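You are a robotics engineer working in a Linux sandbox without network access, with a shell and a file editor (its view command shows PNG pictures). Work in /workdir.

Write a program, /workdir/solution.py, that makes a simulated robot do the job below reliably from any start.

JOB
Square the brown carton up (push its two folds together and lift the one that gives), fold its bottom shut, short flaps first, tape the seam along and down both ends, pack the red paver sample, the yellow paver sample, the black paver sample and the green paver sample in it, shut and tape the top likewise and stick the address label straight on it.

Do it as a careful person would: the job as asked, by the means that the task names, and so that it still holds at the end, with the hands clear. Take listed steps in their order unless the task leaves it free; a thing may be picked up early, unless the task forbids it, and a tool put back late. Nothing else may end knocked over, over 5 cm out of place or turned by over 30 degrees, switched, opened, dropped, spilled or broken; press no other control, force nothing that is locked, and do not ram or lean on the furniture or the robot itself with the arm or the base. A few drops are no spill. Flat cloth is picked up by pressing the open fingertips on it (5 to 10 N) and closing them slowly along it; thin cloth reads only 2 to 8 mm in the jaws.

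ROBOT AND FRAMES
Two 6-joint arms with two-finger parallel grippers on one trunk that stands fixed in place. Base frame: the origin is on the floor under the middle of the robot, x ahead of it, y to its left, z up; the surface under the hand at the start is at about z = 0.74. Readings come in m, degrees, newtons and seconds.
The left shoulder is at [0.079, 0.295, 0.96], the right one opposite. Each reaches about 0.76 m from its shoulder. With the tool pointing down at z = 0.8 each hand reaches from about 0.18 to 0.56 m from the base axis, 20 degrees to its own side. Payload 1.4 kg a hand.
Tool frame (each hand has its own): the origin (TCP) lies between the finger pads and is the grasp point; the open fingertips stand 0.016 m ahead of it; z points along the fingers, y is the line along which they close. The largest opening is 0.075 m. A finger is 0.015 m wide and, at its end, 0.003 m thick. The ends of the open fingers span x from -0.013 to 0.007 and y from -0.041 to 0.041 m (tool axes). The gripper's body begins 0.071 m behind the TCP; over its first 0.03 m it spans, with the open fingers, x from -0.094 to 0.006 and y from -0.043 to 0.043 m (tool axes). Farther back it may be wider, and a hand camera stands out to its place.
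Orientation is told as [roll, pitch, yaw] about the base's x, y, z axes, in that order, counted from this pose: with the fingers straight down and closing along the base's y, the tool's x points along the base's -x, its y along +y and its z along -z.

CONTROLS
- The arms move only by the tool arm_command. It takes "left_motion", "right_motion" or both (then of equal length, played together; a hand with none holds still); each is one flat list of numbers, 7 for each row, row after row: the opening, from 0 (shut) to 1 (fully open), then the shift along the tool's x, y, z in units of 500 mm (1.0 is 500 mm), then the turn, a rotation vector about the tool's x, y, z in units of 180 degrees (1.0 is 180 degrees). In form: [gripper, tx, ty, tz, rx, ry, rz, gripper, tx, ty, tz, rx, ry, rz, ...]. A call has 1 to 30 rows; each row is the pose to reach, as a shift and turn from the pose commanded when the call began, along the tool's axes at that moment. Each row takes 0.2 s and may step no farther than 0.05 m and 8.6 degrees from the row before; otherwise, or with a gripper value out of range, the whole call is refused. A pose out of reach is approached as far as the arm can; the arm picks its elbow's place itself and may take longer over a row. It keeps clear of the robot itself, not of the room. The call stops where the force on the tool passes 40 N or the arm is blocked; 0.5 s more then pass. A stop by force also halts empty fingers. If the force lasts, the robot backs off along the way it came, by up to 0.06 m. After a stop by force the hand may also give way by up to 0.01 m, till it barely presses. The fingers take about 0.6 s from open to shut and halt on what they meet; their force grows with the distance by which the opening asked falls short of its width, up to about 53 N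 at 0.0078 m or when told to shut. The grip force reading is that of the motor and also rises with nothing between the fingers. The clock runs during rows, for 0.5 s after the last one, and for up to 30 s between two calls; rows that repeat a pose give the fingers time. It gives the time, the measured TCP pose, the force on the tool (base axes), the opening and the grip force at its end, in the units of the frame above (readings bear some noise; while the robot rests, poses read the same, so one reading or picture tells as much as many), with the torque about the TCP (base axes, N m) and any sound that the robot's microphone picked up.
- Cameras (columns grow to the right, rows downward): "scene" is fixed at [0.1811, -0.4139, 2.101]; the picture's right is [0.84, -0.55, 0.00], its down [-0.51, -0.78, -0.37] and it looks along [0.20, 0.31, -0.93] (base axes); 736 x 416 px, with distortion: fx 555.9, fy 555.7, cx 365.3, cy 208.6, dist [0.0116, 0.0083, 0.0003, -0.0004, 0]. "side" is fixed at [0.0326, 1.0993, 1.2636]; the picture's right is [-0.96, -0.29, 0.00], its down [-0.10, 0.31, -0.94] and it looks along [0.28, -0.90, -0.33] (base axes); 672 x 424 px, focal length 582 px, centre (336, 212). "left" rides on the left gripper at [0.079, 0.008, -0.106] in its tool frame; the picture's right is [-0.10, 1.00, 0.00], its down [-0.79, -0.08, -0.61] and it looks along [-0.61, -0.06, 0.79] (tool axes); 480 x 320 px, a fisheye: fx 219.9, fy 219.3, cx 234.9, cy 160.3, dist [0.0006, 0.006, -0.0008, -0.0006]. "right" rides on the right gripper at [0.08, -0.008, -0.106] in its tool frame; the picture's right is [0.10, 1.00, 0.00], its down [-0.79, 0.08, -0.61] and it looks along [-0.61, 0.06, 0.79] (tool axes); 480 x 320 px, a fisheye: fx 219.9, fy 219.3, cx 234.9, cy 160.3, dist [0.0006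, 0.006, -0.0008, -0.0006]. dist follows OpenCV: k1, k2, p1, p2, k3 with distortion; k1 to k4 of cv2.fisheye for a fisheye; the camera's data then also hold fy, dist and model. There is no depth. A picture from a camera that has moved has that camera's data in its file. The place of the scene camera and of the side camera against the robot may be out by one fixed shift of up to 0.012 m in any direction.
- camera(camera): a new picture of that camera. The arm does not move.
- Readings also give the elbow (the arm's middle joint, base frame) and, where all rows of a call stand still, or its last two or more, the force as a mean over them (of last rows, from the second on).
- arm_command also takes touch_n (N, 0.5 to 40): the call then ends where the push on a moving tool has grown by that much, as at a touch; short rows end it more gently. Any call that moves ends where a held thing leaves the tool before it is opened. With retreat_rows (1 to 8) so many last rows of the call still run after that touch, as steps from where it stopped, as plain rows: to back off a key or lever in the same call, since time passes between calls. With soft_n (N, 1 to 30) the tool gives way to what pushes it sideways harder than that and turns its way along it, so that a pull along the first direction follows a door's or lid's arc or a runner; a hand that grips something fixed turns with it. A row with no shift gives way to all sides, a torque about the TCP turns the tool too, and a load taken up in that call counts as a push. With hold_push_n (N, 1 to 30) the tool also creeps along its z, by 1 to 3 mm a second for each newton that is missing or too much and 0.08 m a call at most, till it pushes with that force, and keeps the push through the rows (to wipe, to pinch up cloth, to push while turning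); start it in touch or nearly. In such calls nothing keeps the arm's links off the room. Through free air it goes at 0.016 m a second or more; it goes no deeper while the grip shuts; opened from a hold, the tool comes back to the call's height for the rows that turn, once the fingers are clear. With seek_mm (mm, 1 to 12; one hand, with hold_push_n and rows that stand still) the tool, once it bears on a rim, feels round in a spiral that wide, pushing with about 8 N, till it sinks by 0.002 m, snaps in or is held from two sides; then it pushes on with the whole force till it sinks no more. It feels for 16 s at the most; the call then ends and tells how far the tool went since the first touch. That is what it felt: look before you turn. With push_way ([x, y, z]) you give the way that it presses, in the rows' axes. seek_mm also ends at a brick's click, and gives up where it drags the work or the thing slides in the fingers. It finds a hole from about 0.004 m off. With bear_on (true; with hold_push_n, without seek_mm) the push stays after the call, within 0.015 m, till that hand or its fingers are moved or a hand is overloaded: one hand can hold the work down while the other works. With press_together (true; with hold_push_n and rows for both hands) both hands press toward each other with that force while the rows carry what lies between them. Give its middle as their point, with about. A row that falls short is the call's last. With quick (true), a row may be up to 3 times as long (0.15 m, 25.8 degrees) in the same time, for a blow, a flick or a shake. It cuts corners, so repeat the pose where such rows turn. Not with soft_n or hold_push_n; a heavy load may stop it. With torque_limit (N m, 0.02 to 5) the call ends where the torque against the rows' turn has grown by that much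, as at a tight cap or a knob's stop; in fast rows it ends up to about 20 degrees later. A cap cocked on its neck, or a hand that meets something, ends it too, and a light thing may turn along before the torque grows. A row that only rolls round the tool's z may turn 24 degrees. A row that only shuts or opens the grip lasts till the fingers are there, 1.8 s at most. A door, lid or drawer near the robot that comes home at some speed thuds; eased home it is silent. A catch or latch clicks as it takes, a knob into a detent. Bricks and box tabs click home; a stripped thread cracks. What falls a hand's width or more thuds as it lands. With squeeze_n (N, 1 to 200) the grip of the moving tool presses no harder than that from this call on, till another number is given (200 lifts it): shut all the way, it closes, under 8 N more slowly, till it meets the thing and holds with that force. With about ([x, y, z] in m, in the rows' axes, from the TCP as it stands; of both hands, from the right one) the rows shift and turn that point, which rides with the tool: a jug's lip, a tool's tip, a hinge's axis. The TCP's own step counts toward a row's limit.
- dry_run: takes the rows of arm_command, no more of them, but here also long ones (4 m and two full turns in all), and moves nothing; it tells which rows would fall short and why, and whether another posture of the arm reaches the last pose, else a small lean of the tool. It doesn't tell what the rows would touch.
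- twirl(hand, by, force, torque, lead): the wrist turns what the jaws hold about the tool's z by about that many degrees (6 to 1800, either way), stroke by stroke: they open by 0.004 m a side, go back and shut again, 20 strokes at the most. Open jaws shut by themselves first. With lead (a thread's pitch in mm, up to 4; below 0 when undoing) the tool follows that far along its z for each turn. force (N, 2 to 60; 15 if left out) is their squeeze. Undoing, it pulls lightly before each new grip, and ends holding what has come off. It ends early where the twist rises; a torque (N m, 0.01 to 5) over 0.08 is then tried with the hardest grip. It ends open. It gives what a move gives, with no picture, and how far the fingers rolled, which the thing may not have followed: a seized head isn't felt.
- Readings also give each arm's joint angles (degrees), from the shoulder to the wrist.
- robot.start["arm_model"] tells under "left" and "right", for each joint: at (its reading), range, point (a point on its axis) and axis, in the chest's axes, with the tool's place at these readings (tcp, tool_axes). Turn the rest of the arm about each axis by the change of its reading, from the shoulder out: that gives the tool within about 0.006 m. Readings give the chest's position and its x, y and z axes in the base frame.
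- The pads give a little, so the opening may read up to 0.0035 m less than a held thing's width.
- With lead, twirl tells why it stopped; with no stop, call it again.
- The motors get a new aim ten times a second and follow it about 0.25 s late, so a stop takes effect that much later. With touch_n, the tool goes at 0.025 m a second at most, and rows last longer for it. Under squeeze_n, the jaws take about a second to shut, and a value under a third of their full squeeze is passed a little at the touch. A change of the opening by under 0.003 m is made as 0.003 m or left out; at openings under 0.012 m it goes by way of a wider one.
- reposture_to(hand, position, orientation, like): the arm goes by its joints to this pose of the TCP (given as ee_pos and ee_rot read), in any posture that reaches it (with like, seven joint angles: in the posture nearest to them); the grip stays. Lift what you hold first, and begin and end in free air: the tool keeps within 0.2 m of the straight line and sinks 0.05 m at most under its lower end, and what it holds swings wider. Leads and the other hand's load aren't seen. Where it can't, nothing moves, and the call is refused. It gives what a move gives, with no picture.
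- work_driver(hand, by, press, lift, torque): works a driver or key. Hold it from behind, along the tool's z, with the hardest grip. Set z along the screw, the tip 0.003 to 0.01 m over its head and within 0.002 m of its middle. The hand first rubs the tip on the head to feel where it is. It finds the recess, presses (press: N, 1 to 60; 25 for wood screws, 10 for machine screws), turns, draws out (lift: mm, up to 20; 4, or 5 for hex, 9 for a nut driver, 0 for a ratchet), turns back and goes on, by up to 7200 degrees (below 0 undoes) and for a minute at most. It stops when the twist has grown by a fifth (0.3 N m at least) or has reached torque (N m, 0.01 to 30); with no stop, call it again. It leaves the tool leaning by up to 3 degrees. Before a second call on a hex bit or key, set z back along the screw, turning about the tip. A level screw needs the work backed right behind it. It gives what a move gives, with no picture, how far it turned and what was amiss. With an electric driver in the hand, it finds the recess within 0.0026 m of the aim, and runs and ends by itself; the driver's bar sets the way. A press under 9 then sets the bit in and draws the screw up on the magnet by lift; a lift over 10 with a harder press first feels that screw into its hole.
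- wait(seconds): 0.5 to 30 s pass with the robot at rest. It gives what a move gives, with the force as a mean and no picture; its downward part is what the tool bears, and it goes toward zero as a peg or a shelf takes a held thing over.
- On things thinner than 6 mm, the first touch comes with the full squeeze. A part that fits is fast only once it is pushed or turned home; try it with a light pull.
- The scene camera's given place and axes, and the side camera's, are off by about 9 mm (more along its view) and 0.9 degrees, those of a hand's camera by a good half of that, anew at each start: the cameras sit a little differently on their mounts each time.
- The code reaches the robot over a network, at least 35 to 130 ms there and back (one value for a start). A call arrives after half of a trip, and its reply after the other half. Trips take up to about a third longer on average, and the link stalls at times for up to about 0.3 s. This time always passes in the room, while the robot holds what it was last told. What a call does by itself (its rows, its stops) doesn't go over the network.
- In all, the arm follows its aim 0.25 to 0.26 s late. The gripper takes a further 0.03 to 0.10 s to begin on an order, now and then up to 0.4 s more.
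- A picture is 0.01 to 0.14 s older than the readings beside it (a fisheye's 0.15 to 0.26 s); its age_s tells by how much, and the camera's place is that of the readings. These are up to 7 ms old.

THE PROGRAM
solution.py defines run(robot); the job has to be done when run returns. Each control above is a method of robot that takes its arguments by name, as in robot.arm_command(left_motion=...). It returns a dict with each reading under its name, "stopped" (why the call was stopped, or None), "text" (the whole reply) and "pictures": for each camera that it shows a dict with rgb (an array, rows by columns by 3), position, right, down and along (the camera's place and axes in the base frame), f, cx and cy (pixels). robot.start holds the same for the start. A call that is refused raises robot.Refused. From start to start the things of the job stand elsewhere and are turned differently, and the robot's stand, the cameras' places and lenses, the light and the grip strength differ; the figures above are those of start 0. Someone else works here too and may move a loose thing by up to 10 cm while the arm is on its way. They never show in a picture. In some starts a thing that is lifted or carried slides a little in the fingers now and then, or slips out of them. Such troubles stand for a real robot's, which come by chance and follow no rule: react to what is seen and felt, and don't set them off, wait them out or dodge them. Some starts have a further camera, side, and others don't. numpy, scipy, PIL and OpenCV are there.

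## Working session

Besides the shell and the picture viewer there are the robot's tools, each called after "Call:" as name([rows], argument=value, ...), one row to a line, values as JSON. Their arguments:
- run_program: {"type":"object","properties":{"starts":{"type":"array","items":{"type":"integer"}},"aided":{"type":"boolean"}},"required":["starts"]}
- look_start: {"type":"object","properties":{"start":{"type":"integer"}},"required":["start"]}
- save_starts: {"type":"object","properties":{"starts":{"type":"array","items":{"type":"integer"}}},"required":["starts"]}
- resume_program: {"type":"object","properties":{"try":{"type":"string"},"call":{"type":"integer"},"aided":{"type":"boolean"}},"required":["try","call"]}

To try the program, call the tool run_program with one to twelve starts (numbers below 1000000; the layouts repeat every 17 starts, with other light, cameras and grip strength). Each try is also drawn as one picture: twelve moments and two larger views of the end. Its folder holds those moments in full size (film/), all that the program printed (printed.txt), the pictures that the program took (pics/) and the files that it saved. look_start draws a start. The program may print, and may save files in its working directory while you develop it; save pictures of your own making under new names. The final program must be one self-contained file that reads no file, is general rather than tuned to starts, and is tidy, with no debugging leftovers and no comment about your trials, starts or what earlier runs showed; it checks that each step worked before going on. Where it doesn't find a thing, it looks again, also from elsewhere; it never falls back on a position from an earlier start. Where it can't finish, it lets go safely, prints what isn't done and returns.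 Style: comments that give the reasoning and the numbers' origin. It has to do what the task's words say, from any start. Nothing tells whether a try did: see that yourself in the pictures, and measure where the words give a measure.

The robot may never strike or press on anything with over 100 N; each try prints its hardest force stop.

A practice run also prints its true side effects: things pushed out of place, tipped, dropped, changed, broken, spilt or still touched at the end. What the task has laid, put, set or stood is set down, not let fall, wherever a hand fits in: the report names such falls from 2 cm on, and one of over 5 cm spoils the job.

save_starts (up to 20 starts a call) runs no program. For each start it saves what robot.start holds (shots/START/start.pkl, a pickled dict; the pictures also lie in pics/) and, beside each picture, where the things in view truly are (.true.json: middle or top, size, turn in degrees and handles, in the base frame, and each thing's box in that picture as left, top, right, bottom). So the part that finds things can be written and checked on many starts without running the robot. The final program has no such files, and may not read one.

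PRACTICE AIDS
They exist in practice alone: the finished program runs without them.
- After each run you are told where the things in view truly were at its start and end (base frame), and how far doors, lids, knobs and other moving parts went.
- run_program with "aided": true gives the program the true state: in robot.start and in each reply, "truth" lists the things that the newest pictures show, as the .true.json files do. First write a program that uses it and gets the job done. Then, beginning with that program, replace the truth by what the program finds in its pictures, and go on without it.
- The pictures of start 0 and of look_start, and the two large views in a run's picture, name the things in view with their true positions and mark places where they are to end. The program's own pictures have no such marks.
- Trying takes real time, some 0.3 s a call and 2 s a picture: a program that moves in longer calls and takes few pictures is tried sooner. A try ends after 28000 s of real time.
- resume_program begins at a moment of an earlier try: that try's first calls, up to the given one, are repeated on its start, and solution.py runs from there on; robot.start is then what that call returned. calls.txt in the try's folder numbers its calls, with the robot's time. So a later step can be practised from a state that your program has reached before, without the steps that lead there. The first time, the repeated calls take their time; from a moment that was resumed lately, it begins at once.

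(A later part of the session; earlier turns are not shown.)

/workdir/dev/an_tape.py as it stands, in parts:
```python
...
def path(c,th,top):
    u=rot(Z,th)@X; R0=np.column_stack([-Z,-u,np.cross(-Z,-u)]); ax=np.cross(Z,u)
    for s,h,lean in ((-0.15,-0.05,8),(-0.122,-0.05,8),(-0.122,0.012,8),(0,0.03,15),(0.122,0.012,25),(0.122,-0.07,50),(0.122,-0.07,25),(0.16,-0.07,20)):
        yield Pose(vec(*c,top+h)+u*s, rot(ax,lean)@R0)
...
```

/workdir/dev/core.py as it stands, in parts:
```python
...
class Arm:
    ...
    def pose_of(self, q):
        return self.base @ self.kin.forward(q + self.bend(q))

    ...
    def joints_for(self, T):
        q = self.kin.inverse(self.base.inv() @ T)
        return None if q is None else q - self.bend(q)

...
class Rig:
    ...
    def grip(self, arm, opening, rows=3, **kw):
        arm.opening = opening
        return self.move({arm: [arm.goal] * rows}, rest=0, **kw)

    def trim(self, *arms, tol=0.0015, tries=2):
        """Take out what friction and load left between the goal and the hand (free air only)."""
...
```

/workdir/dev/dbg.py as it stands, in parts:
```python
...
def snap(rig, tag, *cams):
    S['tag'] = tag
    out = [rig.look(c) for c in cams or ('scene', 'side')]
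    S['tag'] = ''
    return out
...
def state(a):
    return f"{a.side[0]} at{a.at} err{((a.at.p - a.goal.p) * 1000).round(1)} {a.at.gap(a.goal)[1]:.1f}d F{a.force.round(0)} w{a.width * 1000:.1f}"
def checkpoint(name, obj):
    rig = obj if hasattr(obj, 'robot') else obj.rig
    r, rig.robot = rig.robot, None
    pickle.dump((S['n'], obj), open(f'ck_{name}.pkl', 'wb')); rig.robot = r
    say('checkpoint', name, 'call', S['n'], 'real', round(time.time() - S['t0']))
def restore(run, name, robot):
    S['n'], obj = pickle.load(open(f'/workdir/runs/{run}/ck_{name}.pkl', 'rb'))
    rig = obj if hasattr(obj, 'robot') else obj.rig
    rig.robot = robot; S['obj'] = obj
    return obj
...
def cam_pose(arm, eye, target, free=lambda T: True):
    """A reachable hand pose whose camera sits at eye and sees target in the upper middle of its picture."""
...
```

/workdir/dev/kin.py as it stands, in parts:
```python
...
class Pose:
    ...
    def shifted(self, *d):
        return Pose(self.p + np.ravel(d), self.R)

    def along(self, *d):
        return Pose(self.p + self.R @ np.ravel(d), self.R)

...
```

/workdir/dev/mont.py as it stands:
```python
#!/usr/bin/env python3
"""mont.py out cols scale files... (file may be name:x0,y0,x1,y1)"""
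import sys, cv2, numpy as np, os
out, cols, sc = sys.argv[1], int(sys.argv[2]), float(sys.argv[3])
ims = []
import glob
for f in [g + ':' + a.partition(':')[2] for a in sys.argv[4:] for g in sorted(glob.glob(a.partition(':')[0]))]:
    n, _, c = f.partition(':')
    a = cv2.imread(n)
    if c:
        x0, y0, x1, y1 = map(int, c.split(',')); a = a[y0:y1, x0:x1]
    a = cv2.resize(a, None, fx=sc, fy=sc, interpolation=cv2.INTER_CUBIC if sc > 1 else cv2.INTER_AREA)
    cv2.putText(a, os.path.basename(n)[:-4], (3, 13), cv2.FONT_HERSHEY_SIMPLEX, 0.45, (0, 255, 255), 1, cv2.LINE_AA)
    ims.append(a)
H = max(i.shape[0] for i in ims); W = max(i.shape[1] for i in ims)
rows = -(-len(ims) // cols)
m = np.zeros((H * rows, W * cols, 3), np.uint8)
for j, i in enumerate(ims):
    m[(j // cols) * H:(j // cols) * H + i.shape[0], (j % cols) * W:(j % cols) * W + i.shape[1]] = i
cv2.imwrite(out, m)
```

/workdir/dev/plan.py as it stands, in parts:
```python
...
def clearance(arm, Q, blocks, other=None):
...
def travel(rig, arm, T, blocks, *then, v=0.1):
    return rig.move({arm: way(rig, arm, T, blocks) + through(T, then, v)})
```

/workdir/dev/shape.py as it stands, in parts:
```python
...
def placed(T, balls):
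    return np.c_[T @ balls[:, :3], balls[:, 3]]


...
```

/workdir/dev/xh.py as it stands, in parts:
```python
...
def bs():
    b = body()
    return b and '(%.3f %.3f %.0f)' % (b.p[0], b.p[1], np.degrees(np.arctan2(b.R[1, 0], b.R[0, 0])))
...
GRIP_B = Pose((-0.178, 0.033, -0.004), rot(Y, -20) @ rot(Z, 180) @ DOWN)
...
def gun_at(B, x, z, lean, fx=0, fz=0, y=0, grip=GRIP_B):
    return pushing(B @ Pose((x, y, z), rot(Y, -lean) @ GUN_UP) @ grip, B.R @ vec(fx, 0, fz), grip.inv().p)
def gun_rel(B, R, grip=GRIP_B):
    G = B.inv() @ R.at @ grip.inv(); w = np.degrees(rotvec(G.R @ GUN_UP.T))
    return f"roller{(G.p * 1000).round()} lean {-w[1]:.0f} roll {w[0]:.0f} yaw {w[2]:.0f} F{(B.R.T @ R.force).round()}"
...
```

View /workdir/v/a.png

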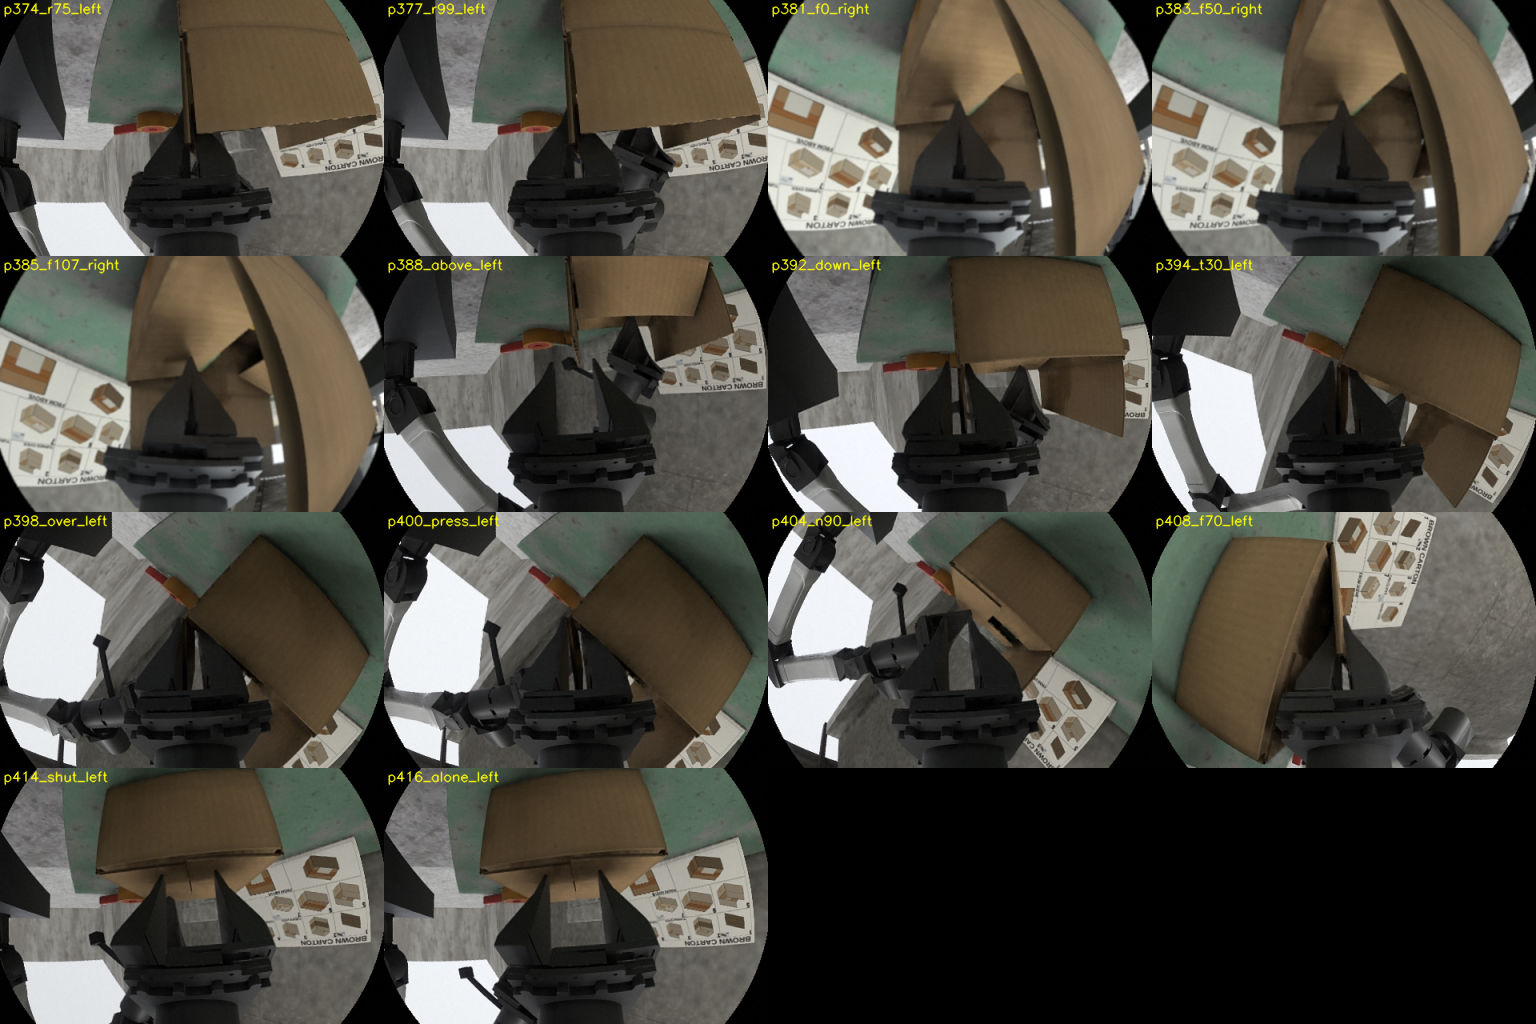

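```bash
cd /workdir; cat > solution.py <<'EOF'
import sys
sys.path.insert(0, '/workdir/dev')
from t_top import *
@guarded
def run(robot):
    rig = restore('053_start9', 'shut', robot); L, R = rig.arms
    B = Pose((0.399, -0.118, 0.74), rot(Z, -53.2)); H = 0.098
    blk = [(B @ Pose((0, 0, 0.052)), vec(0.115, 0.08, 0.052))]
    def see(tag, *cam):
        snap(rig, tag, *cam); say(tag, gun_rel(B, R), bs())
    g = lambda *a, **k: gun_at(B, *a, **k)
    G = Pose((0.550, -0.4934, 0.769), rot(Z, 50)); R.opening = 0.7
    travel(rig, R, (G @ GRIP_B).along(0, 0, -0.08), blk, G @ GRIP_B); rig.trim(R); R.bias *= 0
    rig.grip(R, 0, rows=5); say(state(R)); R.load = (0.4, GRIP_B.inv() @ vec(-0.12, 0.045, 0)); R.carried = placed(GRIP_B.inv(), GUN_BALLS)
    rig.go(R, R.goal.shifted(0, 0, 0.1), v=0.08)
    z0 = H - 0.045
    travel(rig, R, g(0.16, z0, 3), blk); rig.trim(R); say(gun_rel(B, R))
    rig.go(R, g(0.127, z0, 3), g(0.125, z0, 3, fx=-4), v=0.04); say(gun_rel(B, R))
    rig.go(R, g(0.125, H - 0.01, 3, fx=-4, fz=1), g(0.122, H + 0.008, 6, fx=-4, fz=1), g(0.113, H + 0.014, 10, fx=-2, fz=-2), g(0.09, H + 0.012, 15, fx=-1, fz=-6), g(0.02, H + 0.012, 15, fx=-1, fz=-7), v=0.035); say(gun_rel(B, R))
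    rig.go(L, Pose(L.goal.p, L.goal.R), L.goal.along(0, 0, -0.05), v=0.08)
    T = cam_pose(L, B @ vec(-0.19, 0.17, 0.17), B @ vec(-0.13, 0, 0.07), lambda T: clearance(L, [L.joints_for(T)], blk + [PLATFORM], R)[0] > 0.02 and (B.inv() @ T.p)[1] > 0.07)
    say(T); travel(rig, L, T, blk); see('view', 'left')
    rig.go(R, g(-0.05, H + 0.012, 25, fx=-0.5, fz=-6), g(-0.105, H + 0.012, 42, fx=-0.5, fz=-5), v=0.04); see('end', 'left')
    rig.go(R, g(-0.118, H + 0.011, 46, fz=-3), g(-0.125, H + 0.002, 48, fx=2, fz=-1), g(-0.126, H - 0.015, 48, fx=4, fz=-0.5), v=0.025); see('over', 'left')
    rig.go(R, g(-0.126, H - 0.05, 48, fx=4, fz=-0.5), v=0.025); see('down', 'left', 'side')
    checkpoint('down', rig)
    for x, z, l in ((-0.13, 0.048, 48), (-0.145, 0.04, 38), (-0.16, 0.03, 25), (-0.175, 0.025, 15), (-0.19, 0.025, 8), (-0.205, 0.025, 5), (-0.22, 0.025, 5)):
        rig.heard = ''
        rig.go(R, g(x, z, l), v=0.03, w=15); see('cut', 'left')
        if 'snap' in rig.heard: break
    rig.go(R, g(x - 0.03, z + 0.02, 20), v=0.04); see('off', 'left', 'side')
    checkpoint('cut', rig)
EOF
```

```text
(no output)
```

Call:
resume_program(try="053_start9", call=416, aided=true)

```text
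start 9: the program ran to its end; ended at 712 s after 13 calls; force stops 0; side effects: sc gun is still touched; picture: runs/054_start9/film.png
truly, at the start (base frame, m): brown carton middle [0.41, -0.025, 0.742], turned -90.0 degrees; paver sample middle [0.312, 0.151, 0.757], turned -53.0 degrees; brown carton inside top [0.368, -0.025, 0.818], turned -90.0 degrees; paver sample middle [0.493, 0.338, 0.757], turned -121.0 degrees; paver sample middle [0.422, 0.204, 0.757], turned -15.0 degrees; paver sample middle [0.299, 0.344, 0.757], turned 126.0 degrees; address label middle [0.53, 0.22, 0.815], turned -90.0 degrees; brown carton left bottom flap middle [0.328, 0.01, 0.748], turned to 0.0 degrees (shut 90.0, open 0.0); brown carton front bottom flap middle [0.324, -0.025, 0.742], turned to 0.0 degrees (shut 90.0, open 0.0); brown carton back bottom flap middle [0.324, -0.175, 0.751], turned to 0.0 degrees (shut 90.0, open 0.0); brown carton left wall middle [0.41, 0.01, 0.748], turned to 2.0 degrees (shut 90.0, open 0.0); brown carton back wall middle [0.41, -0.175, 0.751], turned to 178.0 degrees (shut 90.0, open 0.0); brown carton left top flap middle [0.492, 0.01, 0.748], turned to 0.0 degrees (shut 90.0, open 0.0); brown carton front top flap middle [0.496, -0.025, 0.742], turned to 0.0 degrees (shut 90.0, open 0.0); label feeder middle [0.556, 0.22, 0.777], turned -90.0 degrees; brown carton back top flap middle [0.496, -0.175, 0.751], turned to 0.0 degrees (shut 90.0, open 0.0)
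truly, at the end (base frame, m): brown carton middle [0.458, -0.07, 0.79], turned -53.0 degrees; paver sample middle [0.476, -0.14, 0.8], turned 42.0 degrees; address label middle [0.53, 0.22, 0.815], turned -90.0 degrees; brown carton left top flap middle [0.356, -0.059, 0.834], turned to 90.0 degrees (shut 90.0, open 0.0); red tape gun middle [0.419, -0.14, 1.001], turned -50.0 degrees; brown carton left wall middle [0.332, -0.029, 0.79], turned to 87.4 degrees (shut 90.0, open 0.0); brown carton front top flap middle [0.427, -0.093, 0.838], turned to 90.3 degrees (shut 90.0, open 0.0); brown carton back top flap middle [0.369, -0.144, 0.838], turned to 90.3 degrees (shut 90.0, open 0.0); brown carton back wall middle [0.339, -0.167, 0.79], turned to 92.6 degrees (shut 90.0, open 0.0); brown carton front bottom flap middle [0.427, -0.093, 0.742], turned to 90.0 degrees (shut 90.0, open 0.0); brown carton right top flap middle [0.441, -0.179, 0.834], turned to 90.0 degrees (shut 90.0, open 0.0); brown carton right wall middle [0.465, -0.208, 0.79], turned to 87.4 degrees (shut 90.0, open 0.0); label feeder middle [0.556, 0.22, 0.777], turned -90.0 degrees; leaflet middle [0.799, -0.12, 0.873], turned -90.0 degrees
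truly, parts that move: brown carton left bottom flap turns from 90 (shut) to 0 (open) degrees: 0 at the start, 0 to 89.7 on the way, 89.7 at the end; brown carton front bottom flap turns from 90 (shut) to 0 (open) degrees: 0 at the start, 0 to 90 on the way, 90 at the end; brown carton back bottom flap turns from 90 (shut) to 0 (open) degrees: 0 at the start, 0 to 90 on the way, 90 at the end; brown carton left wall turns from 90 (shut) to 0 (open) degrees: 2 at the start, 2 to 87.4 on the way, 87.4 at the end; brown carton back wall turns from 90 (shut) to 0 (open) degrees: 178 at the start, 92.6 to 178 on the way, 92.6 at the end; brown carton left top flap turns from 90 (shut) to 0 (open) degrees: 0 at the start, 0 to 111 on the way, 90 at the end; brown carton front top flap turns from 90 (shut) to 0 (open) degrees: 0 at the start, -1.5 to 90.3 on the way, 90.3 at the end; brown carton back top flap turns from 90 (shut) to 0 (open) degrees: 0 at the start, -1.5 to 90.3 on the way, 90.3 at the end
 self.R.T + self.p
           ~~~~~~~~~~~~~~~~~~~~~^~~~~~~~~~
ValueError: matmul: Input operand 0 does not have enough dimensions (has 0, gufunc core with signature (n?,k),(k,m?)->(n?,m?) requires 1)
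```

```bash
cd /workdir; d=$(ls -d runs/*|tail -1); cat $d/log.txt | cut -c1-230; python dev/mont.py v/a.png 4 0.8 "$d/p*left.png"
```

```text
[421|686] r at(0.4114 -0.6118 0.7693 | 0.7 19.6 -130.3) err[ 1.1 -3.2  4.3] 1.0d F[-1.  1.  2.] w21.8
[425|698] roller[157.  -2.  49.] lean 2 roll -1 yaw -0 F[ 1.  2. -4.]
[426|701] roller[127.  -0.  51.] lean 3 roll -0 yaw -1 F[ 7.  2. -4.]
[427|705] ODD arm_command ['heard: rip, snap, rip, rip, rip']
[428|708] ODD arm_command ['heard: rip']
[428|708] roller[ 18.   3. 112.] lean 14 roll 1 yaw -0 F[1. 1. 3.]
[429|712] None
[429|712] ", line 74, in travel
    return rig.move({arm: way(rig, arm, T, blocks) + through(T, then, v)})
                          ~~~^^^^^^^^^^^^^^^^^^^^^
  File "/workdir/dev/plan.py", line 68, in way
    for q in route(arm, T, blocks + [PLATFORM], other):
             ~~~~~^^^^^^^^^^^^^^^^^^^^^^^^^^^^^^^^^^^^
  File "/workdir/dev/plan.py", line 31, in route
    q0, q1 = arm.joints_for(arm.goal), arm.joints_for(T)
                                       ~~~~~~~~~~~~~~^^^
  File "/workdir/dev/core.py", line 93, in joints_for
    q = self.kin.inverse(self.base.inv() @ T)
                         ~~~~~~~~~~~~~~~~^~~
  File "/workdir/dev/kin.py", line 58, in __matmul__
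    return np.asarray(o, float) @ self.R.T + self.p
           ~~~~~~~~~~~~~~~~~~~~~^~~~~~~~~~
ValueError: matmul: Input operand 0 does not have enough dimensions (has 0, gufunc core with signature (n?,k),(k,m?)->(n?,m?) requires 1)

[429|712] checkpoint crash call 429 real 409
[429|712] end real 409Traceback (most recent call last):
  File "/workdir/dev/mont.py", line 15, in <module>
    H = max(i.shape[0] for i in ims); W = max(i.shape[1] for i in ims)
ValueError: max() iterable argument is empty
```

View /workdir/v/a.png

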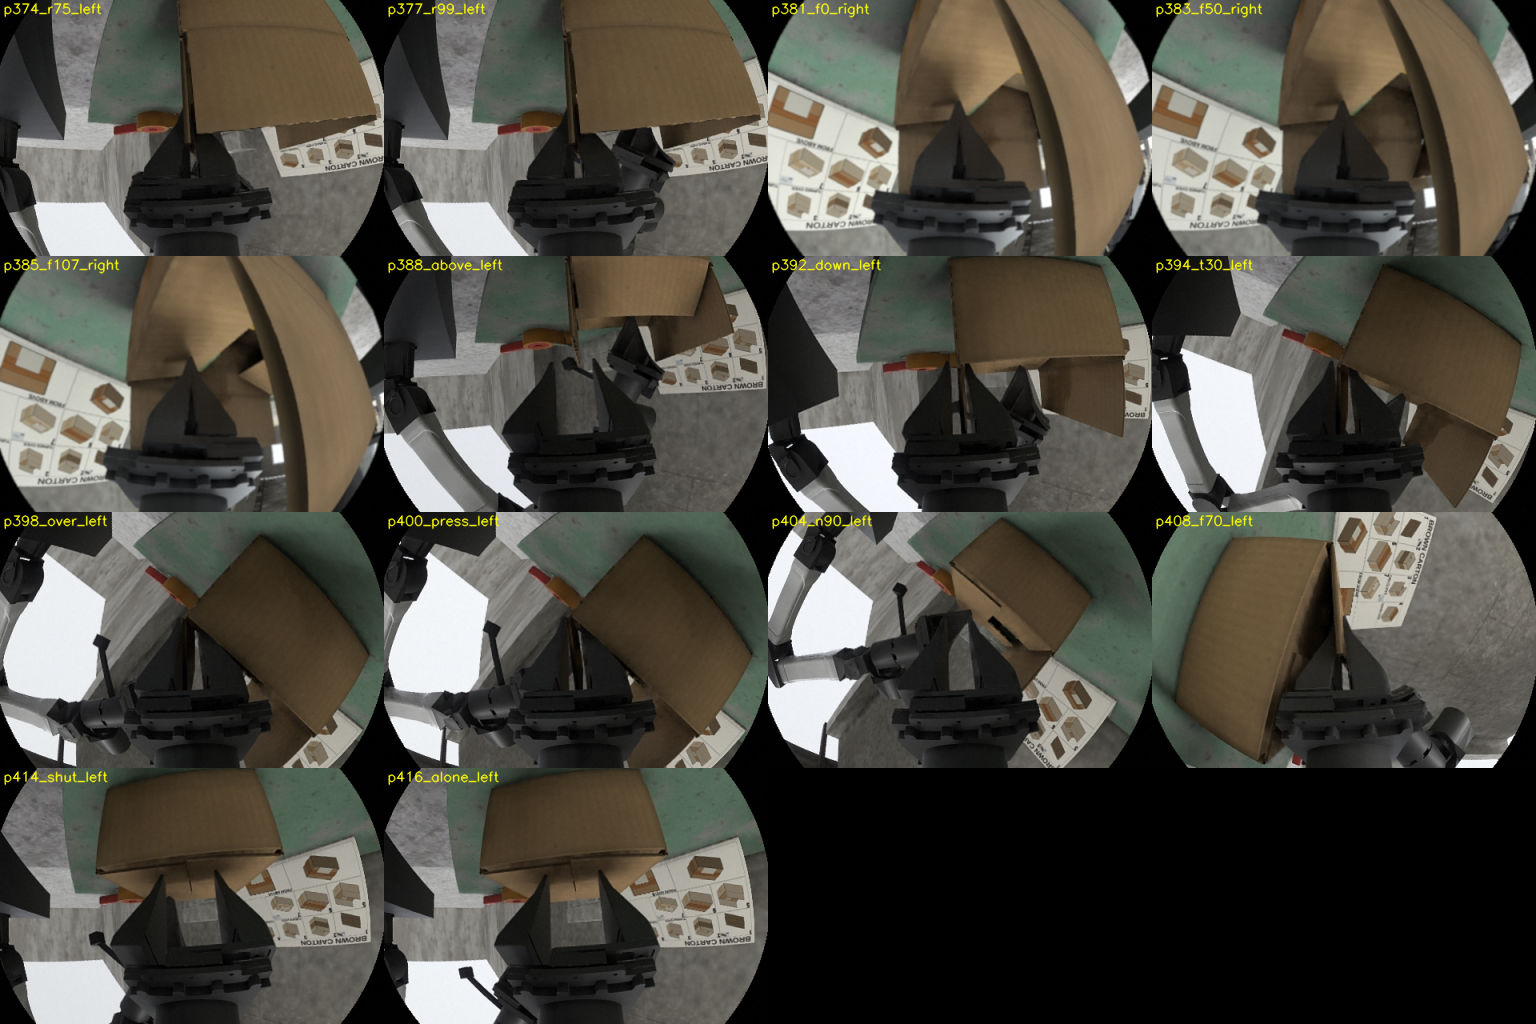

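```bash
cd /workdir; ls runs/054_start9/film runs/054_start9; python -c "
import cv2;a=cv2.imread('runs/054_start9/film.png');print(a.shape)"; grep -n "heard" runs/054_start9/trace.txt | cut -c1-60; tail -4 runs/054_start9/trace.txt | cut -c1-700
```

```text
runs/054_start9:
calls.txt
ck_crash.pkl
film
film.png
log.txt
pics
printed.txt
solution.py
trace.txt

runs/054_start9/film:
00_588s.png
01_588s.png
02_619s.png
03_619s.png
04_619s.png
05_654s.png
06_654s.png
07_689s.png
08_689s.png
09_689s.png
10_712s.png
11_712s.png
(1000, 1280, 3)
11:427 arm_command {} time_s: 704.7; left_ee_pos: [0.3446, -
12:428 arm_command {} time_s: 708.5; left_ee_pos: [0.3446, -
426 arm_command {} time_s: 700.9; left_ee_pos: [0.3445, -0.0398, 0.8485]; left_ee_rot: [-1.9, -41.1, -50.9]; left_ft_force: [-2.2, 2.6, 19.3]; left_ft_torque: [-0.24, -0.1, 0.0]; left_grip_width: 0.0446; left_grasp_force: 0.1; left_joint angles: [49.0, 21.0, 0.0, 118.7, -0.7, 86.9, -1.4]; left_elbow: [0.135, 0.214, 1.2061]; right_ee_pos: [0.4902, -0.2358, 0.972]; right_ee_rot: [-8.7, -69.3, 44.4]; right_ft_force: [5.4, -4.7, -3.7]; right_ft_torque: [-0.49, -0.35, -0.03]; right_grip_width: 0.0218; right_grasp_force: 52.0; right_joint angles: [-2.6, 1.2, 0.0, 131.1, -17.1, 55.1, -18.4]; right_elbow: [0.0859, -0.3009, 1.2241]; right joints allow a turn about the tool's z of: [130.0, -100.0]; ch
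427 arm_command {} time_s: 704.7; left_ee_pos: [0.3446, -0.0399, 0.8485]; left_ee_rot: [-1.9, -41.1, -50.9]; left_ft_force: [-2.3, 2.8, 17.9]; left_ft_torque: [-0.16, -0.01, -0.01]; left_grip_width: 0.0446; left_grasp_force: 0.1; left_joint angles: [49.0, 21.0, 0.0, 118.7, -0.8, 86.9, -1.4]; left_elbow: [0.1352, 0.213, 1.206]; right_ee_pos: [0.4544, -0.1847, 1.0377]; right_ee_rot: [-30.8, -67.3, 66.6]; right_ft_force: [4.2, -0.9, 4.3]; right_ft_torque: [0.03, 0.35, 0.02]; right_grip_width: 0.0218; right_grasp_force: 51.8; right_joint angles: [9.2, -13.3, 0.0, 130.1, -5.7, 67.0, -20.7]; right_elbow: [0.0201, -0.3071, 1.2171]; right joints allow a turn about the tool's z of: [140.0, -90.0]; ch
428 arm_command {} time_s: 708.5; left_ee_pos: [0.3446, -0.0399, 0.8485]; left_ee_rot: [-1.9, -41.1, -50.9]; left_ft_force: [-1.9, 2.3, 18.6]; left_ft_torque: [-0.16, -0.05, 0.0]; left_grip_width: 0.0446; left_grasp_force: 0.0; left_joint angles: [49.0, 21.0, 0.0, 118.7, -0.8, 86.9, -1.4]; left_elbow: [0.1352, 0.213, 1.206]; right_ee_pos: [0.4039, -0.1174, 1.0365]; right_ee_rot: [-38.0, -66.0, 71.9]; right_ft_force: [1.1, -0.2, 3.2]; right_ft_torque: [-0.13, 0.01, -0.02]; right_grip_width: 0.0218; right_grasp_force: 52.2; right_joint angles: [28.7, -20.2, 0.0, 136.3, -7.3, 87.5, -16.2]; right_elbow: [-0.0029, -0.3339, 1.2081]; right joints allow a turn about the tool's z of: [130.0, -100.0];
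429 arm_command {} time_s: 711.5; left_ee_pos: [0.3278, -0.0197, 0.8845]; left_ee_rot: [-2.4, -42.6, -51.1]; left_ft_force: [2.2, -2.5, 0.4]; left_ft_torque: [0.02, 0.0, -0.04]; left_grip_width: 0.0446; left_grasp_force: 0.1; left_joint angles: [48.6, 10.9, 0.0, 123.4, 3.2, 85.8, -1.9]; left_elbow: [0.106, 0.2469, 1.2188]; right_ee_pos: [0.4037, -0.1171, 1.0366]; right_ee_rot: [-38.0, -66.0, 72.0]; right_ft_force: [1.5, -0.2, 3.9]; right_ft_torque: [-0.12, 0.08, 0.02]; right_grip_width: 0.0218; right_grasp_force: 52.1; right_joint angles: [28.7, -20.3, 0.0, 136.3, -7.3, 87.5, -16.2]; right_elbow: [-0.0029, -0.3339, 1.2081]; left joints allow a turn about the tool's z of: [120.0, -120.0]; che
```

View /workdir/runs/054_start9/film.png

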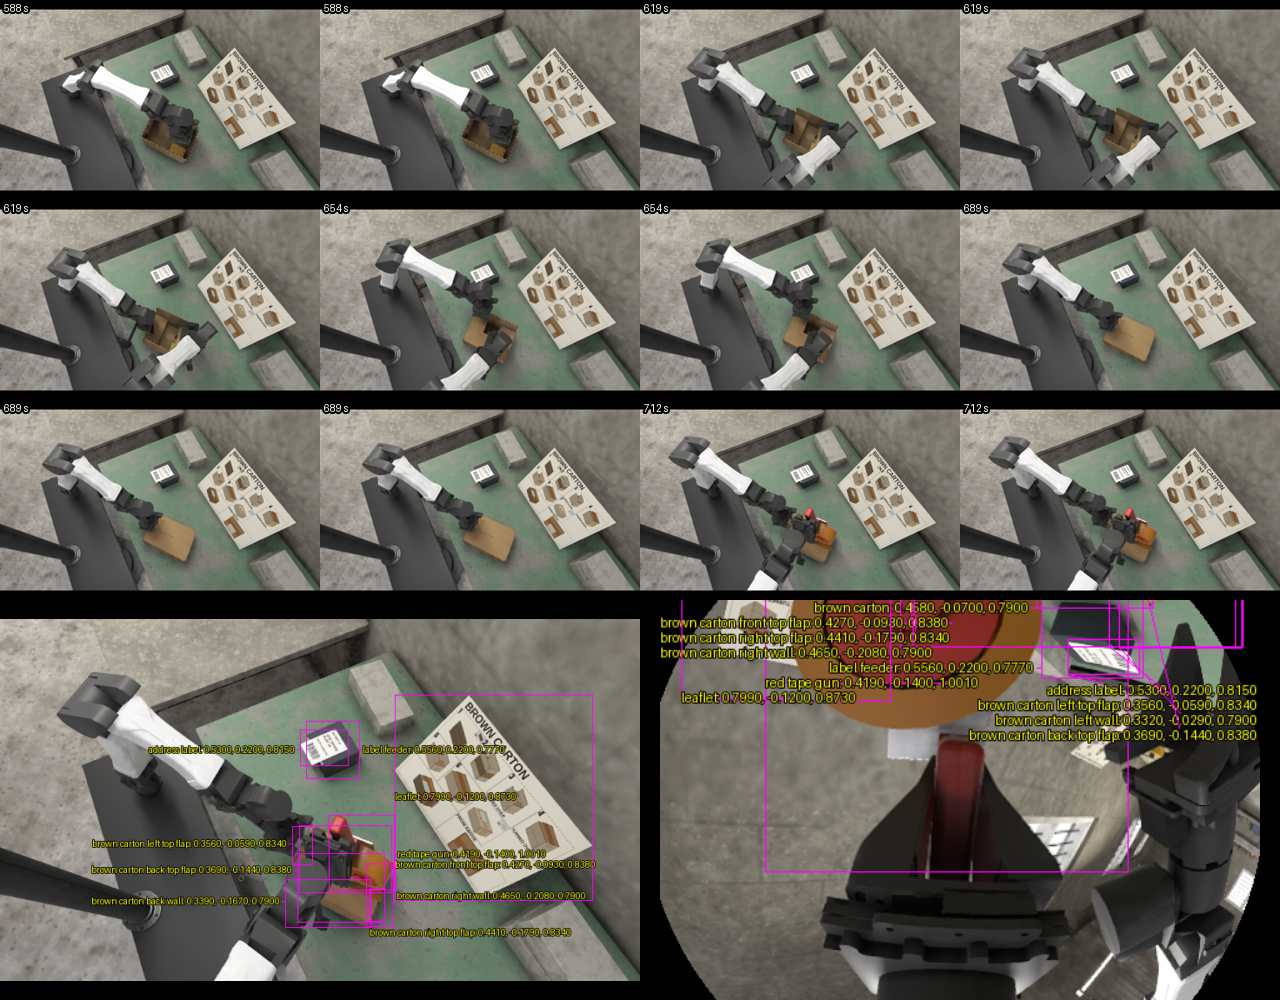

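```bash
cd /workdir
cat > solution.py <<'EOF'
import sys
sys.path.insert(0, '/workdir/dev')
from t_top import *
@guarded
def run(robot):
    rig = restore('054_start9', 'crash', robot); L, R = rig.arms
    B = Pose((0.399, -0.118, 0.74), rot(Z, -53.2)); H = 0.098
    blk = [(B @ Pose((0, 0, 0.052)), vec(0.115, 0.08, 0.052))]
    def see(tag, *cam):
        snap(rig, tag, *cam); say(tag, gun_rel(B, R), bs())
    g = lambda *a, **k: gun_at(B, *a, **k)
    T = L.pose_of(vec(-5, 28, 92, 72, 42, -105))
    travel(rig, L, T, blk); see('view', 'left')
    rig.go(R, g(-0.05, H + 0.012, 25, fx=-0.5, fz=-6), g(-0.105, H + 0.012, 42, fx=-0.5, fz=-5), v=0.04); see('end', 'left')
    rig.go(R, g(-0.118, H + 0.011, 46, fz=-3), g(-0.125, H + 0.002, 48, fx=2, fz=-1), g(-0.126, H - 0.015, 48, fx=4, fz=-0.5), v=0.025); see('over', 'left')
    rig.go(R, g(-0.126, H - 0.05, 48, fx=4, fz=-0.5), v=0.025); see('down', 'left')
    checkpoint('down', rig)
    for x, z, l in ((-0.135, 0.048, 46), (-0.145, 0.04, 38), (-0.16, 0.03, 25), (-0.175, 0.025, 15), (-0.19, 0.025, 8), (-0.205, 0.025, 5), (-0.22, 0.025, 5)):
        rig.heard = ''
        rig.go(R, g(x, z, l), v=0.03, w=15); see('cut', 'left')
        if 'snap' in rig.heard: break
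    rig.go(R, g(x - 0.03, z + 0.02, 20), v=0.04); see('off', 'left')
    checkpoint('cut', rig)
    G = Pose((0.550, -0.4934, 0.769), rot(Z, 50)); T = G @ GRIP_B
    rig.go(R, g(x - 0.03, H + 0.06, 20), v=0.1)
    travel(rig, R, T.shifted(0, 0, 0.08), blk, T.shifted(0, 0, 0.003), v=0.06); say(state(R))
    R.load = (0, 0 * Z); R.carried = np.zeros((0, 4)); R.bias *= 0; rig.go(R, T); rig.grip(R, 0.7); rig.go(R, R.goal.along(0, 0, -0.08), v=0.1)
    checkpoint('parked', rig)
    for arm, eye, tg in ((R, (0.25, -0.02, 0.2), (0.1, 0, 0.07)), (L, (-0.25, 0.05, 0.2), (-0.1, 0, 0.07))):
        T = cam_pose(arm, B @ vec(*eye), B @ vec(*tg), lambda T: clearance(arm, [arm.joints_for(T)], blk + [PLATFORM])[0] > 0.02)
        if T: travel(rig, arm, T, blk); snap(rig, 'look', arm.side)
EOF
```

```text
(no output)
```

Call:
resume_program(try="054_start9", call=429, aided=true)

```text
start 9: the program ran to its end; ended at 767 s after 29 calls; force stops 0; side effects: none; picture: runs/055_start9/film.png
truly, at the start (base frame, m): brown carton middle [0.41, -0.025, 0.742], turned -90.0 degrees; paver sample middle [0.312, 0.151, 0.757], turned -53.0 degrees; brown carton inside top [0.368, -0.025, 0.818], turned -90.0 degrees; paver sample middle [0.493, 0.338, 0.757], turned -121.0 degrees; paver sample middle [0.422, 0.204, 0.757], turned -15.0 degrees; paver sample middle [0.299, 0.344, 0.757], turned 126.0 degrees; address label middle [0.53, 0.22, 0.815], turned -90.0 degrees; brown carton left bottom flap middle [0.328, 0.01, 0.748], turned to 0.0 degrees (shut 90.0, open 0.0); brown carton front bottom flap middle [0.324, -0.025, 0.742], turned to 0.0 degrees (shut 90.0, open 0.0); brown carton back bottom flap middle [0.324, -0.175, 0.751], turned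 to 0.0 degrees (shut 90.0, open 0.0); brown carton left wall middle [0.41, 0.01, 0.748], turned to 2.0 degrees (shut 90.0, open 0.0); brown carton back wall middle [0.41, -0.175, 0.751], turned to 178.0 degrees (shut 90.0, open 0.0); brown carton left top flap middle [0.492, 0.01, 0.748], turned to 0.0 degrees (shut 90.0, open 0.0); brown carton front top flap middle [0.496, -0.025, 0.742], turned to 0.0 degrees (shut 90.0, open 0.0); label feeder middle [0.556, 0.22, 0.777], turned -90.0 degrees; brown carton back top flap middle [0.496, -0.175, 0.751], turned to 0.0 degrees (shut 90.0, open 0.0)
truly, at the end (base frame, m): brown carton middle [0.458, -0.07, 0.79], turned -53.0 degrees; address label middle [0.53, 0.22, 0.815], turned -90.0 degrees; brown carton right top flap middle [0.441, -0.179, 0.834], turned to 90.0 degrees (shut 90.0, open 0.0); brown carton left top flap middle [0.356, -0.059, 0.834], turned to 90.0 degrees (shut 90.0, open 0.0); brown carton right wall middle [0.465, -0.208, 0.79], turned to 87.4 degrees (shut 90.0, open 0.0); brown carton left wall middle [0.332, -0.029, 0.79], turned to 87.4 degrees (shut 90.0, open 0.0); brown carton back top flap middle [0.369, -0.144, 0.838], turned to 90.3 degrees (shut 90.0, open 0.0); brown carton front top flap middle [0.427, -0.093, 0.838], turned to 90.2 degrees (shut 90.0, open 0.0); brown carton back wall middle [0.339, -0.167, 0.79], turned to 92.6 degrees (shut 90.0, open 0.0); brown carton front bottom flap middle [0.427, -0.093, 0.742], turned to 90.0 degrees (shut 90.0, open 0.0); label feeder middle [0.556, 0.22, 0.777], turned -90.0 degrees; leaflet middle [0.799, -0.12, 0.873], turned -90.0 degrees; red tape gun middle [0.415, -0.572, 0.769], turned 49.0 degrees; cement brick middle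 [0.765, -0.525, 0.845], turned -92.0 degrees; cement brick middle [0.76, -0.52, 0.775], turned -87.0 degrees
truly, parts that move: brown carton left bottom flap turns from 90 (shut) to 0 (open) degrees: 0 at the start, 0 to 0 on the way, 0 at the end; brown carton front bottom flap turns from 90 (shut) to 0 (open) degrees: 0 at the start, 0 to 90 on the way, 90 at the end; brown carton back bottom flap turns from 90 (shut) to 0 (open) degrees: 0 at the start, 0 to 0 on the way, 0 at the end; brown carton left wall turns from 90 (shut) to 0 (open) degrees: 2 at the start, 2 to 87.4 on the way, 87.4 at the end; brown carton back wall turns from 90 (shut) to 0 (open) degrees: 178 at the start, 92.6 to 178 on the way, 92.6 at the end; brown carton left top flap turns from 90 (shut) to 0 (open) degrees: 0 at the start, 0 to 90 on the way, 90 at the end; brown carton front top flap turns from 90 (shut) to 0 (open) degrees: 0 at the start, 0 to 90.3 on the way, 90.2 at the end; brown carton back top flap turns from 90 (shut) to 0 (open) degrees: 0 at the start, 0 to 90.3 on the way, 90.3 at the end
```

```bash
cd /workdir; d=$(ls -d runs/*|tail -1); cat $d/log.txt | cut -c1-230; python dev/mont.py v/a.png 4 0.8 "$d/p*.png"
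```

```text
[431|715] view roller[ 17.   3. 113.] lean 14 roll 1 yaw -0 F[3. 1. 4.] (0.399 -0.118 -53)
[432|722] ODD arm_command ['heard: rip, rip, rip, rip']
[433|722] end roller[-103.    1.  113.] lean 42 roll 0 yaw -0 F[0. 0. 3.] (0.399 -0.118 -53)
[435|725] over roller[-76. -21. 113.] lean 58 roll -4 yaw -4 F[-1. -0.  1.] (0.399 -0.118 -53)
[437|728] down roller[-55. -31. 110.] lean 64 roll -5 yaw -6 F[-1.  0.  6.] (0.399 -0.118 -53)
[437|728] checkpoint down call 437 real 189
[439|729] cut roller[-74. -22. 108.] lean 60 roll -3 yaw -5 F[0. 0. 9.] (0.399 -0.118 -53)
[441|731] cut roller[-74. -18. 105.] lean 53 roll -2 yaw -6 F[-1. -1.  9.] (0.399 -0.118 -53)
[442|733] ODD arm_command ['heard: rip']
[443|733] cut roller[-108.   24.  107.] lean 34 roll 6 yaw -7 F[ 3. -4. 14.] (0.399 -0.118 -53)
[444|735] ODD arm_command ['heard: snap']
[445|735] cut roller[-182.    4.   26.] lean 14 roll 1 yaw 0 F[-1.  1. -5.] (0.399 -0.118 -53)
[447|738] off roller[-204.   -3.   43.] lean 20 roll -0 yaw -0 F[ 1. -1. -3.] (0.399 -0.118 -53)
[447|738] checkpoint cut call 447 real 226
[450|750] r at(0.4088 -0.6131 0.7733 | 0.6 19.1 -130.5) err[-1.5 -4.6  5.3] 1.3d F[-3.  4. -3.] w21.8
[453|755] checkpoint parked call 453 real 271
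[458|767] end real 295
```

View /workdir/v/a.png

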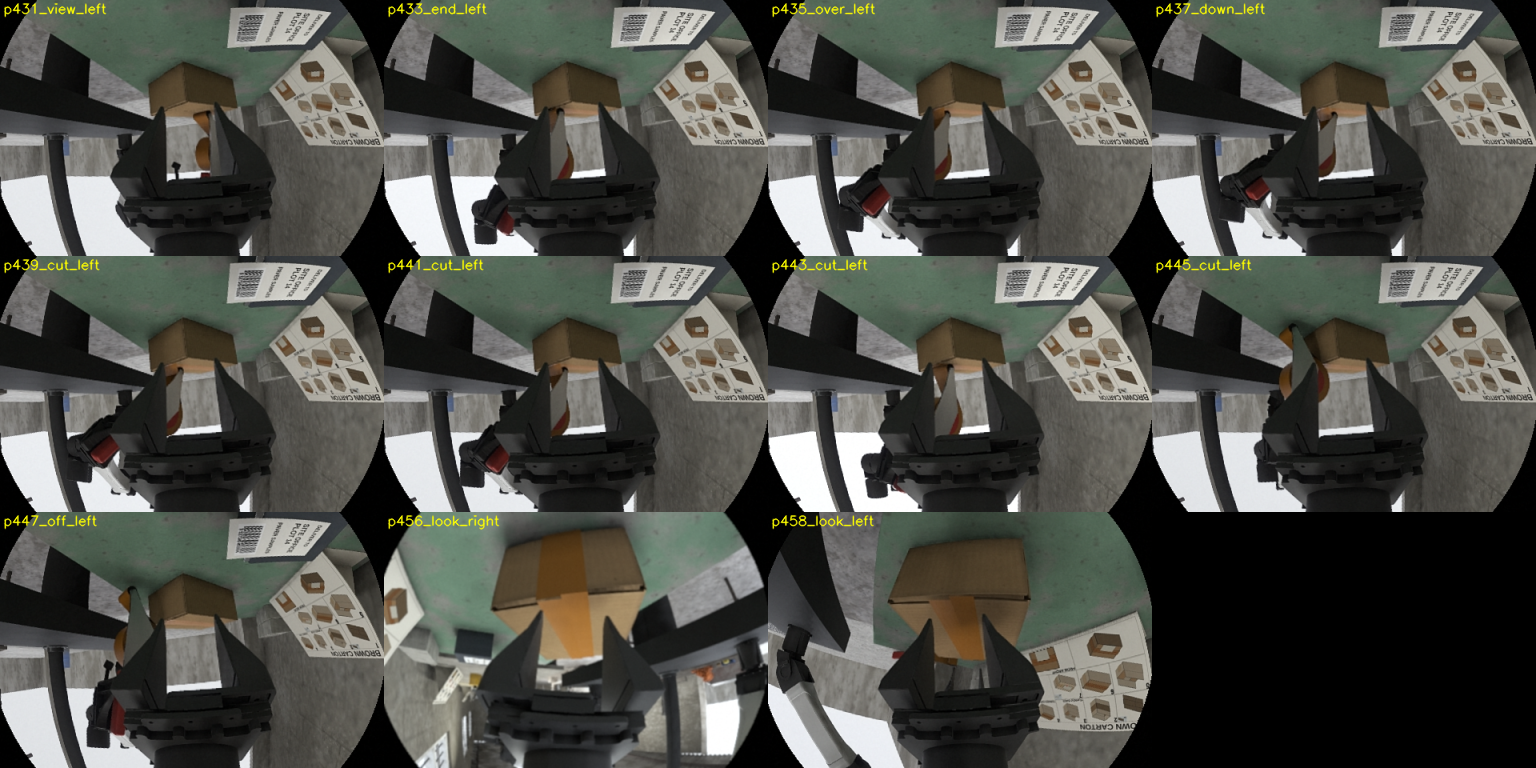

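```bash
cd /workdir; d=runs/055_start9; python dev/mont.py v/a.png 2 3.5 "$d/p456*.png:130,10,350,200" "$d/p458*.png:130,10,350,200"
```

```text
(no output)
```

View /workdir/v/a.png

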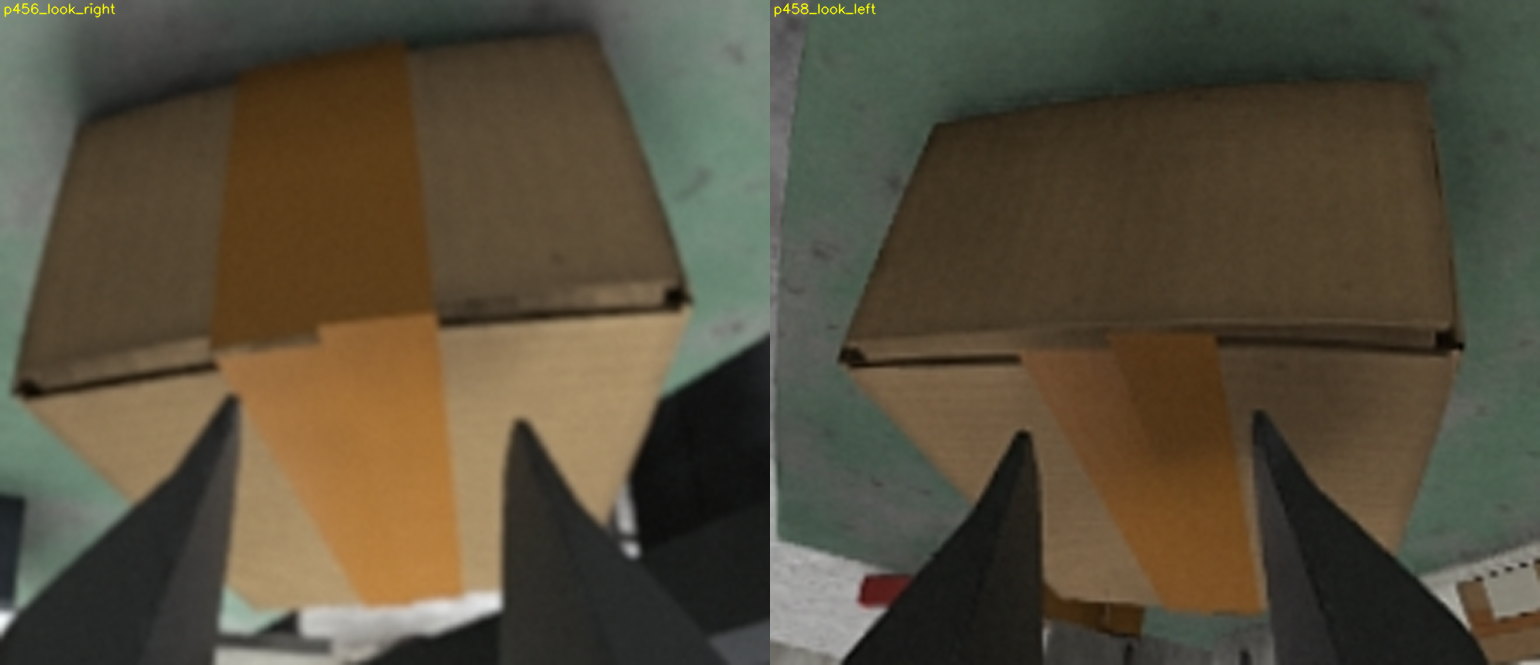

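```bash
cd /workdir
cat > solution.py <<'EOF'
import sys
sys.path.insert(0, '/workdir/dev')
from t_top import *
@guarded
def run(robot):
    rig = restore('053_start9', 'shut', robot); L, R = rig.arms
    B = Pose((0.399, -0.118, 0.74), rot(Z, -53.2)); H = 0.098
    blk = [(B @ Pose((0, 0, 0.052)), vec(0.115, 0.08, 0.052))]
    g = lambda *a, **k: gun_at(B, *a, **k)
    def step(*poses, v=0.04):
        rig.heard = ''; rig.go(R, *poses, v=v, rest=0); say(gun_rel(B, R), rig.heard)
    G = Pose((0.550, -0.4934, 0.769), rot(Z, 50)); R.opening = 0.7
    travel(rig, R, (G @ GRIP_B).along(0, 0, -0.08), blk, G @ GRIP_B); rig.trim(R); R.bias *= 0
    rig.grip(R, 0, rows=5); R.load = (0.4, GRIP_B.inv() @ vec(-0.12, 0.045, 0)); R.carried = placed(GRIP_B.inv(), GUN_BALLS)
    rig.go(R, R.goal.shifted(0, 0, 0.1), v=0.08)
    z0 = H - 0.034
    travel(rig, R, g(0.16, z0, 3), blk); rig.trim(R); say(gun_rel(B, R))
    checkpoint('ready', rig)
    step(g(0.127, z0, 3), g(0.125, z0, 3, fx=-4)); step(g(0.125, z0, 3, fx=-4))
    for z in (-0.026, -0.018, -0.01): step(g(0.125, H + z, 3, fx=-4, fz=0.5))
    step(g(0.123, H + 0.002, 5, fx=-3, fz=1)); step(g(0.12, H + 0.011, 8, fx=-2, fz=0.5)); step(g(0.111, H + 0.015, 10, fx=-1, fz=-2))
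    for x in np.arange(0.10, 0.01, -0.01): step(g(x, H + 0.013, 15, fx=-0.5, fz=-7))
    rig.go(L, Pose(L.goal.p, L.goal.R), L.goal.along(0, 0, -0.05), v=0.08)
    travel(rig, L, L.pose_of(vec(-5, 28, 92, 72, 42, -105)), blk)
    for x in np.arange(0.0, -0.101, -0.02): step(g(x, H + 0.013, 20 - 220 * x, fx=-0.5, fz=-6))
    step(g(-0.108, H + 0.014, 44, fz=-1)); step(g(-0.132, H + 0.012, 47), g(-0.133, H - 0.016, 48))
    checkpoint('over', rig)
    step(g(-0.126, H - 0.016, 48, fx=2)); step(g(-0.126, H - 0.016, 48, fx=4))
    for z in (-0.024, -0.032, -0.04, -0.048): step(g(-0.126, H + z, 48, fx=4, fz=-0.3))
    checkpoint('down', rig)
    for x in np.arange(-0.135, -0.25, -0.015):
        step(g(x, H - 0.045, 46))
        if 'snap' in rig.heard: break
    snap(rig, 'off', 'left', 'scene')
    checkpoint('cut', rig)
EOF
```

```text
(no output)
```

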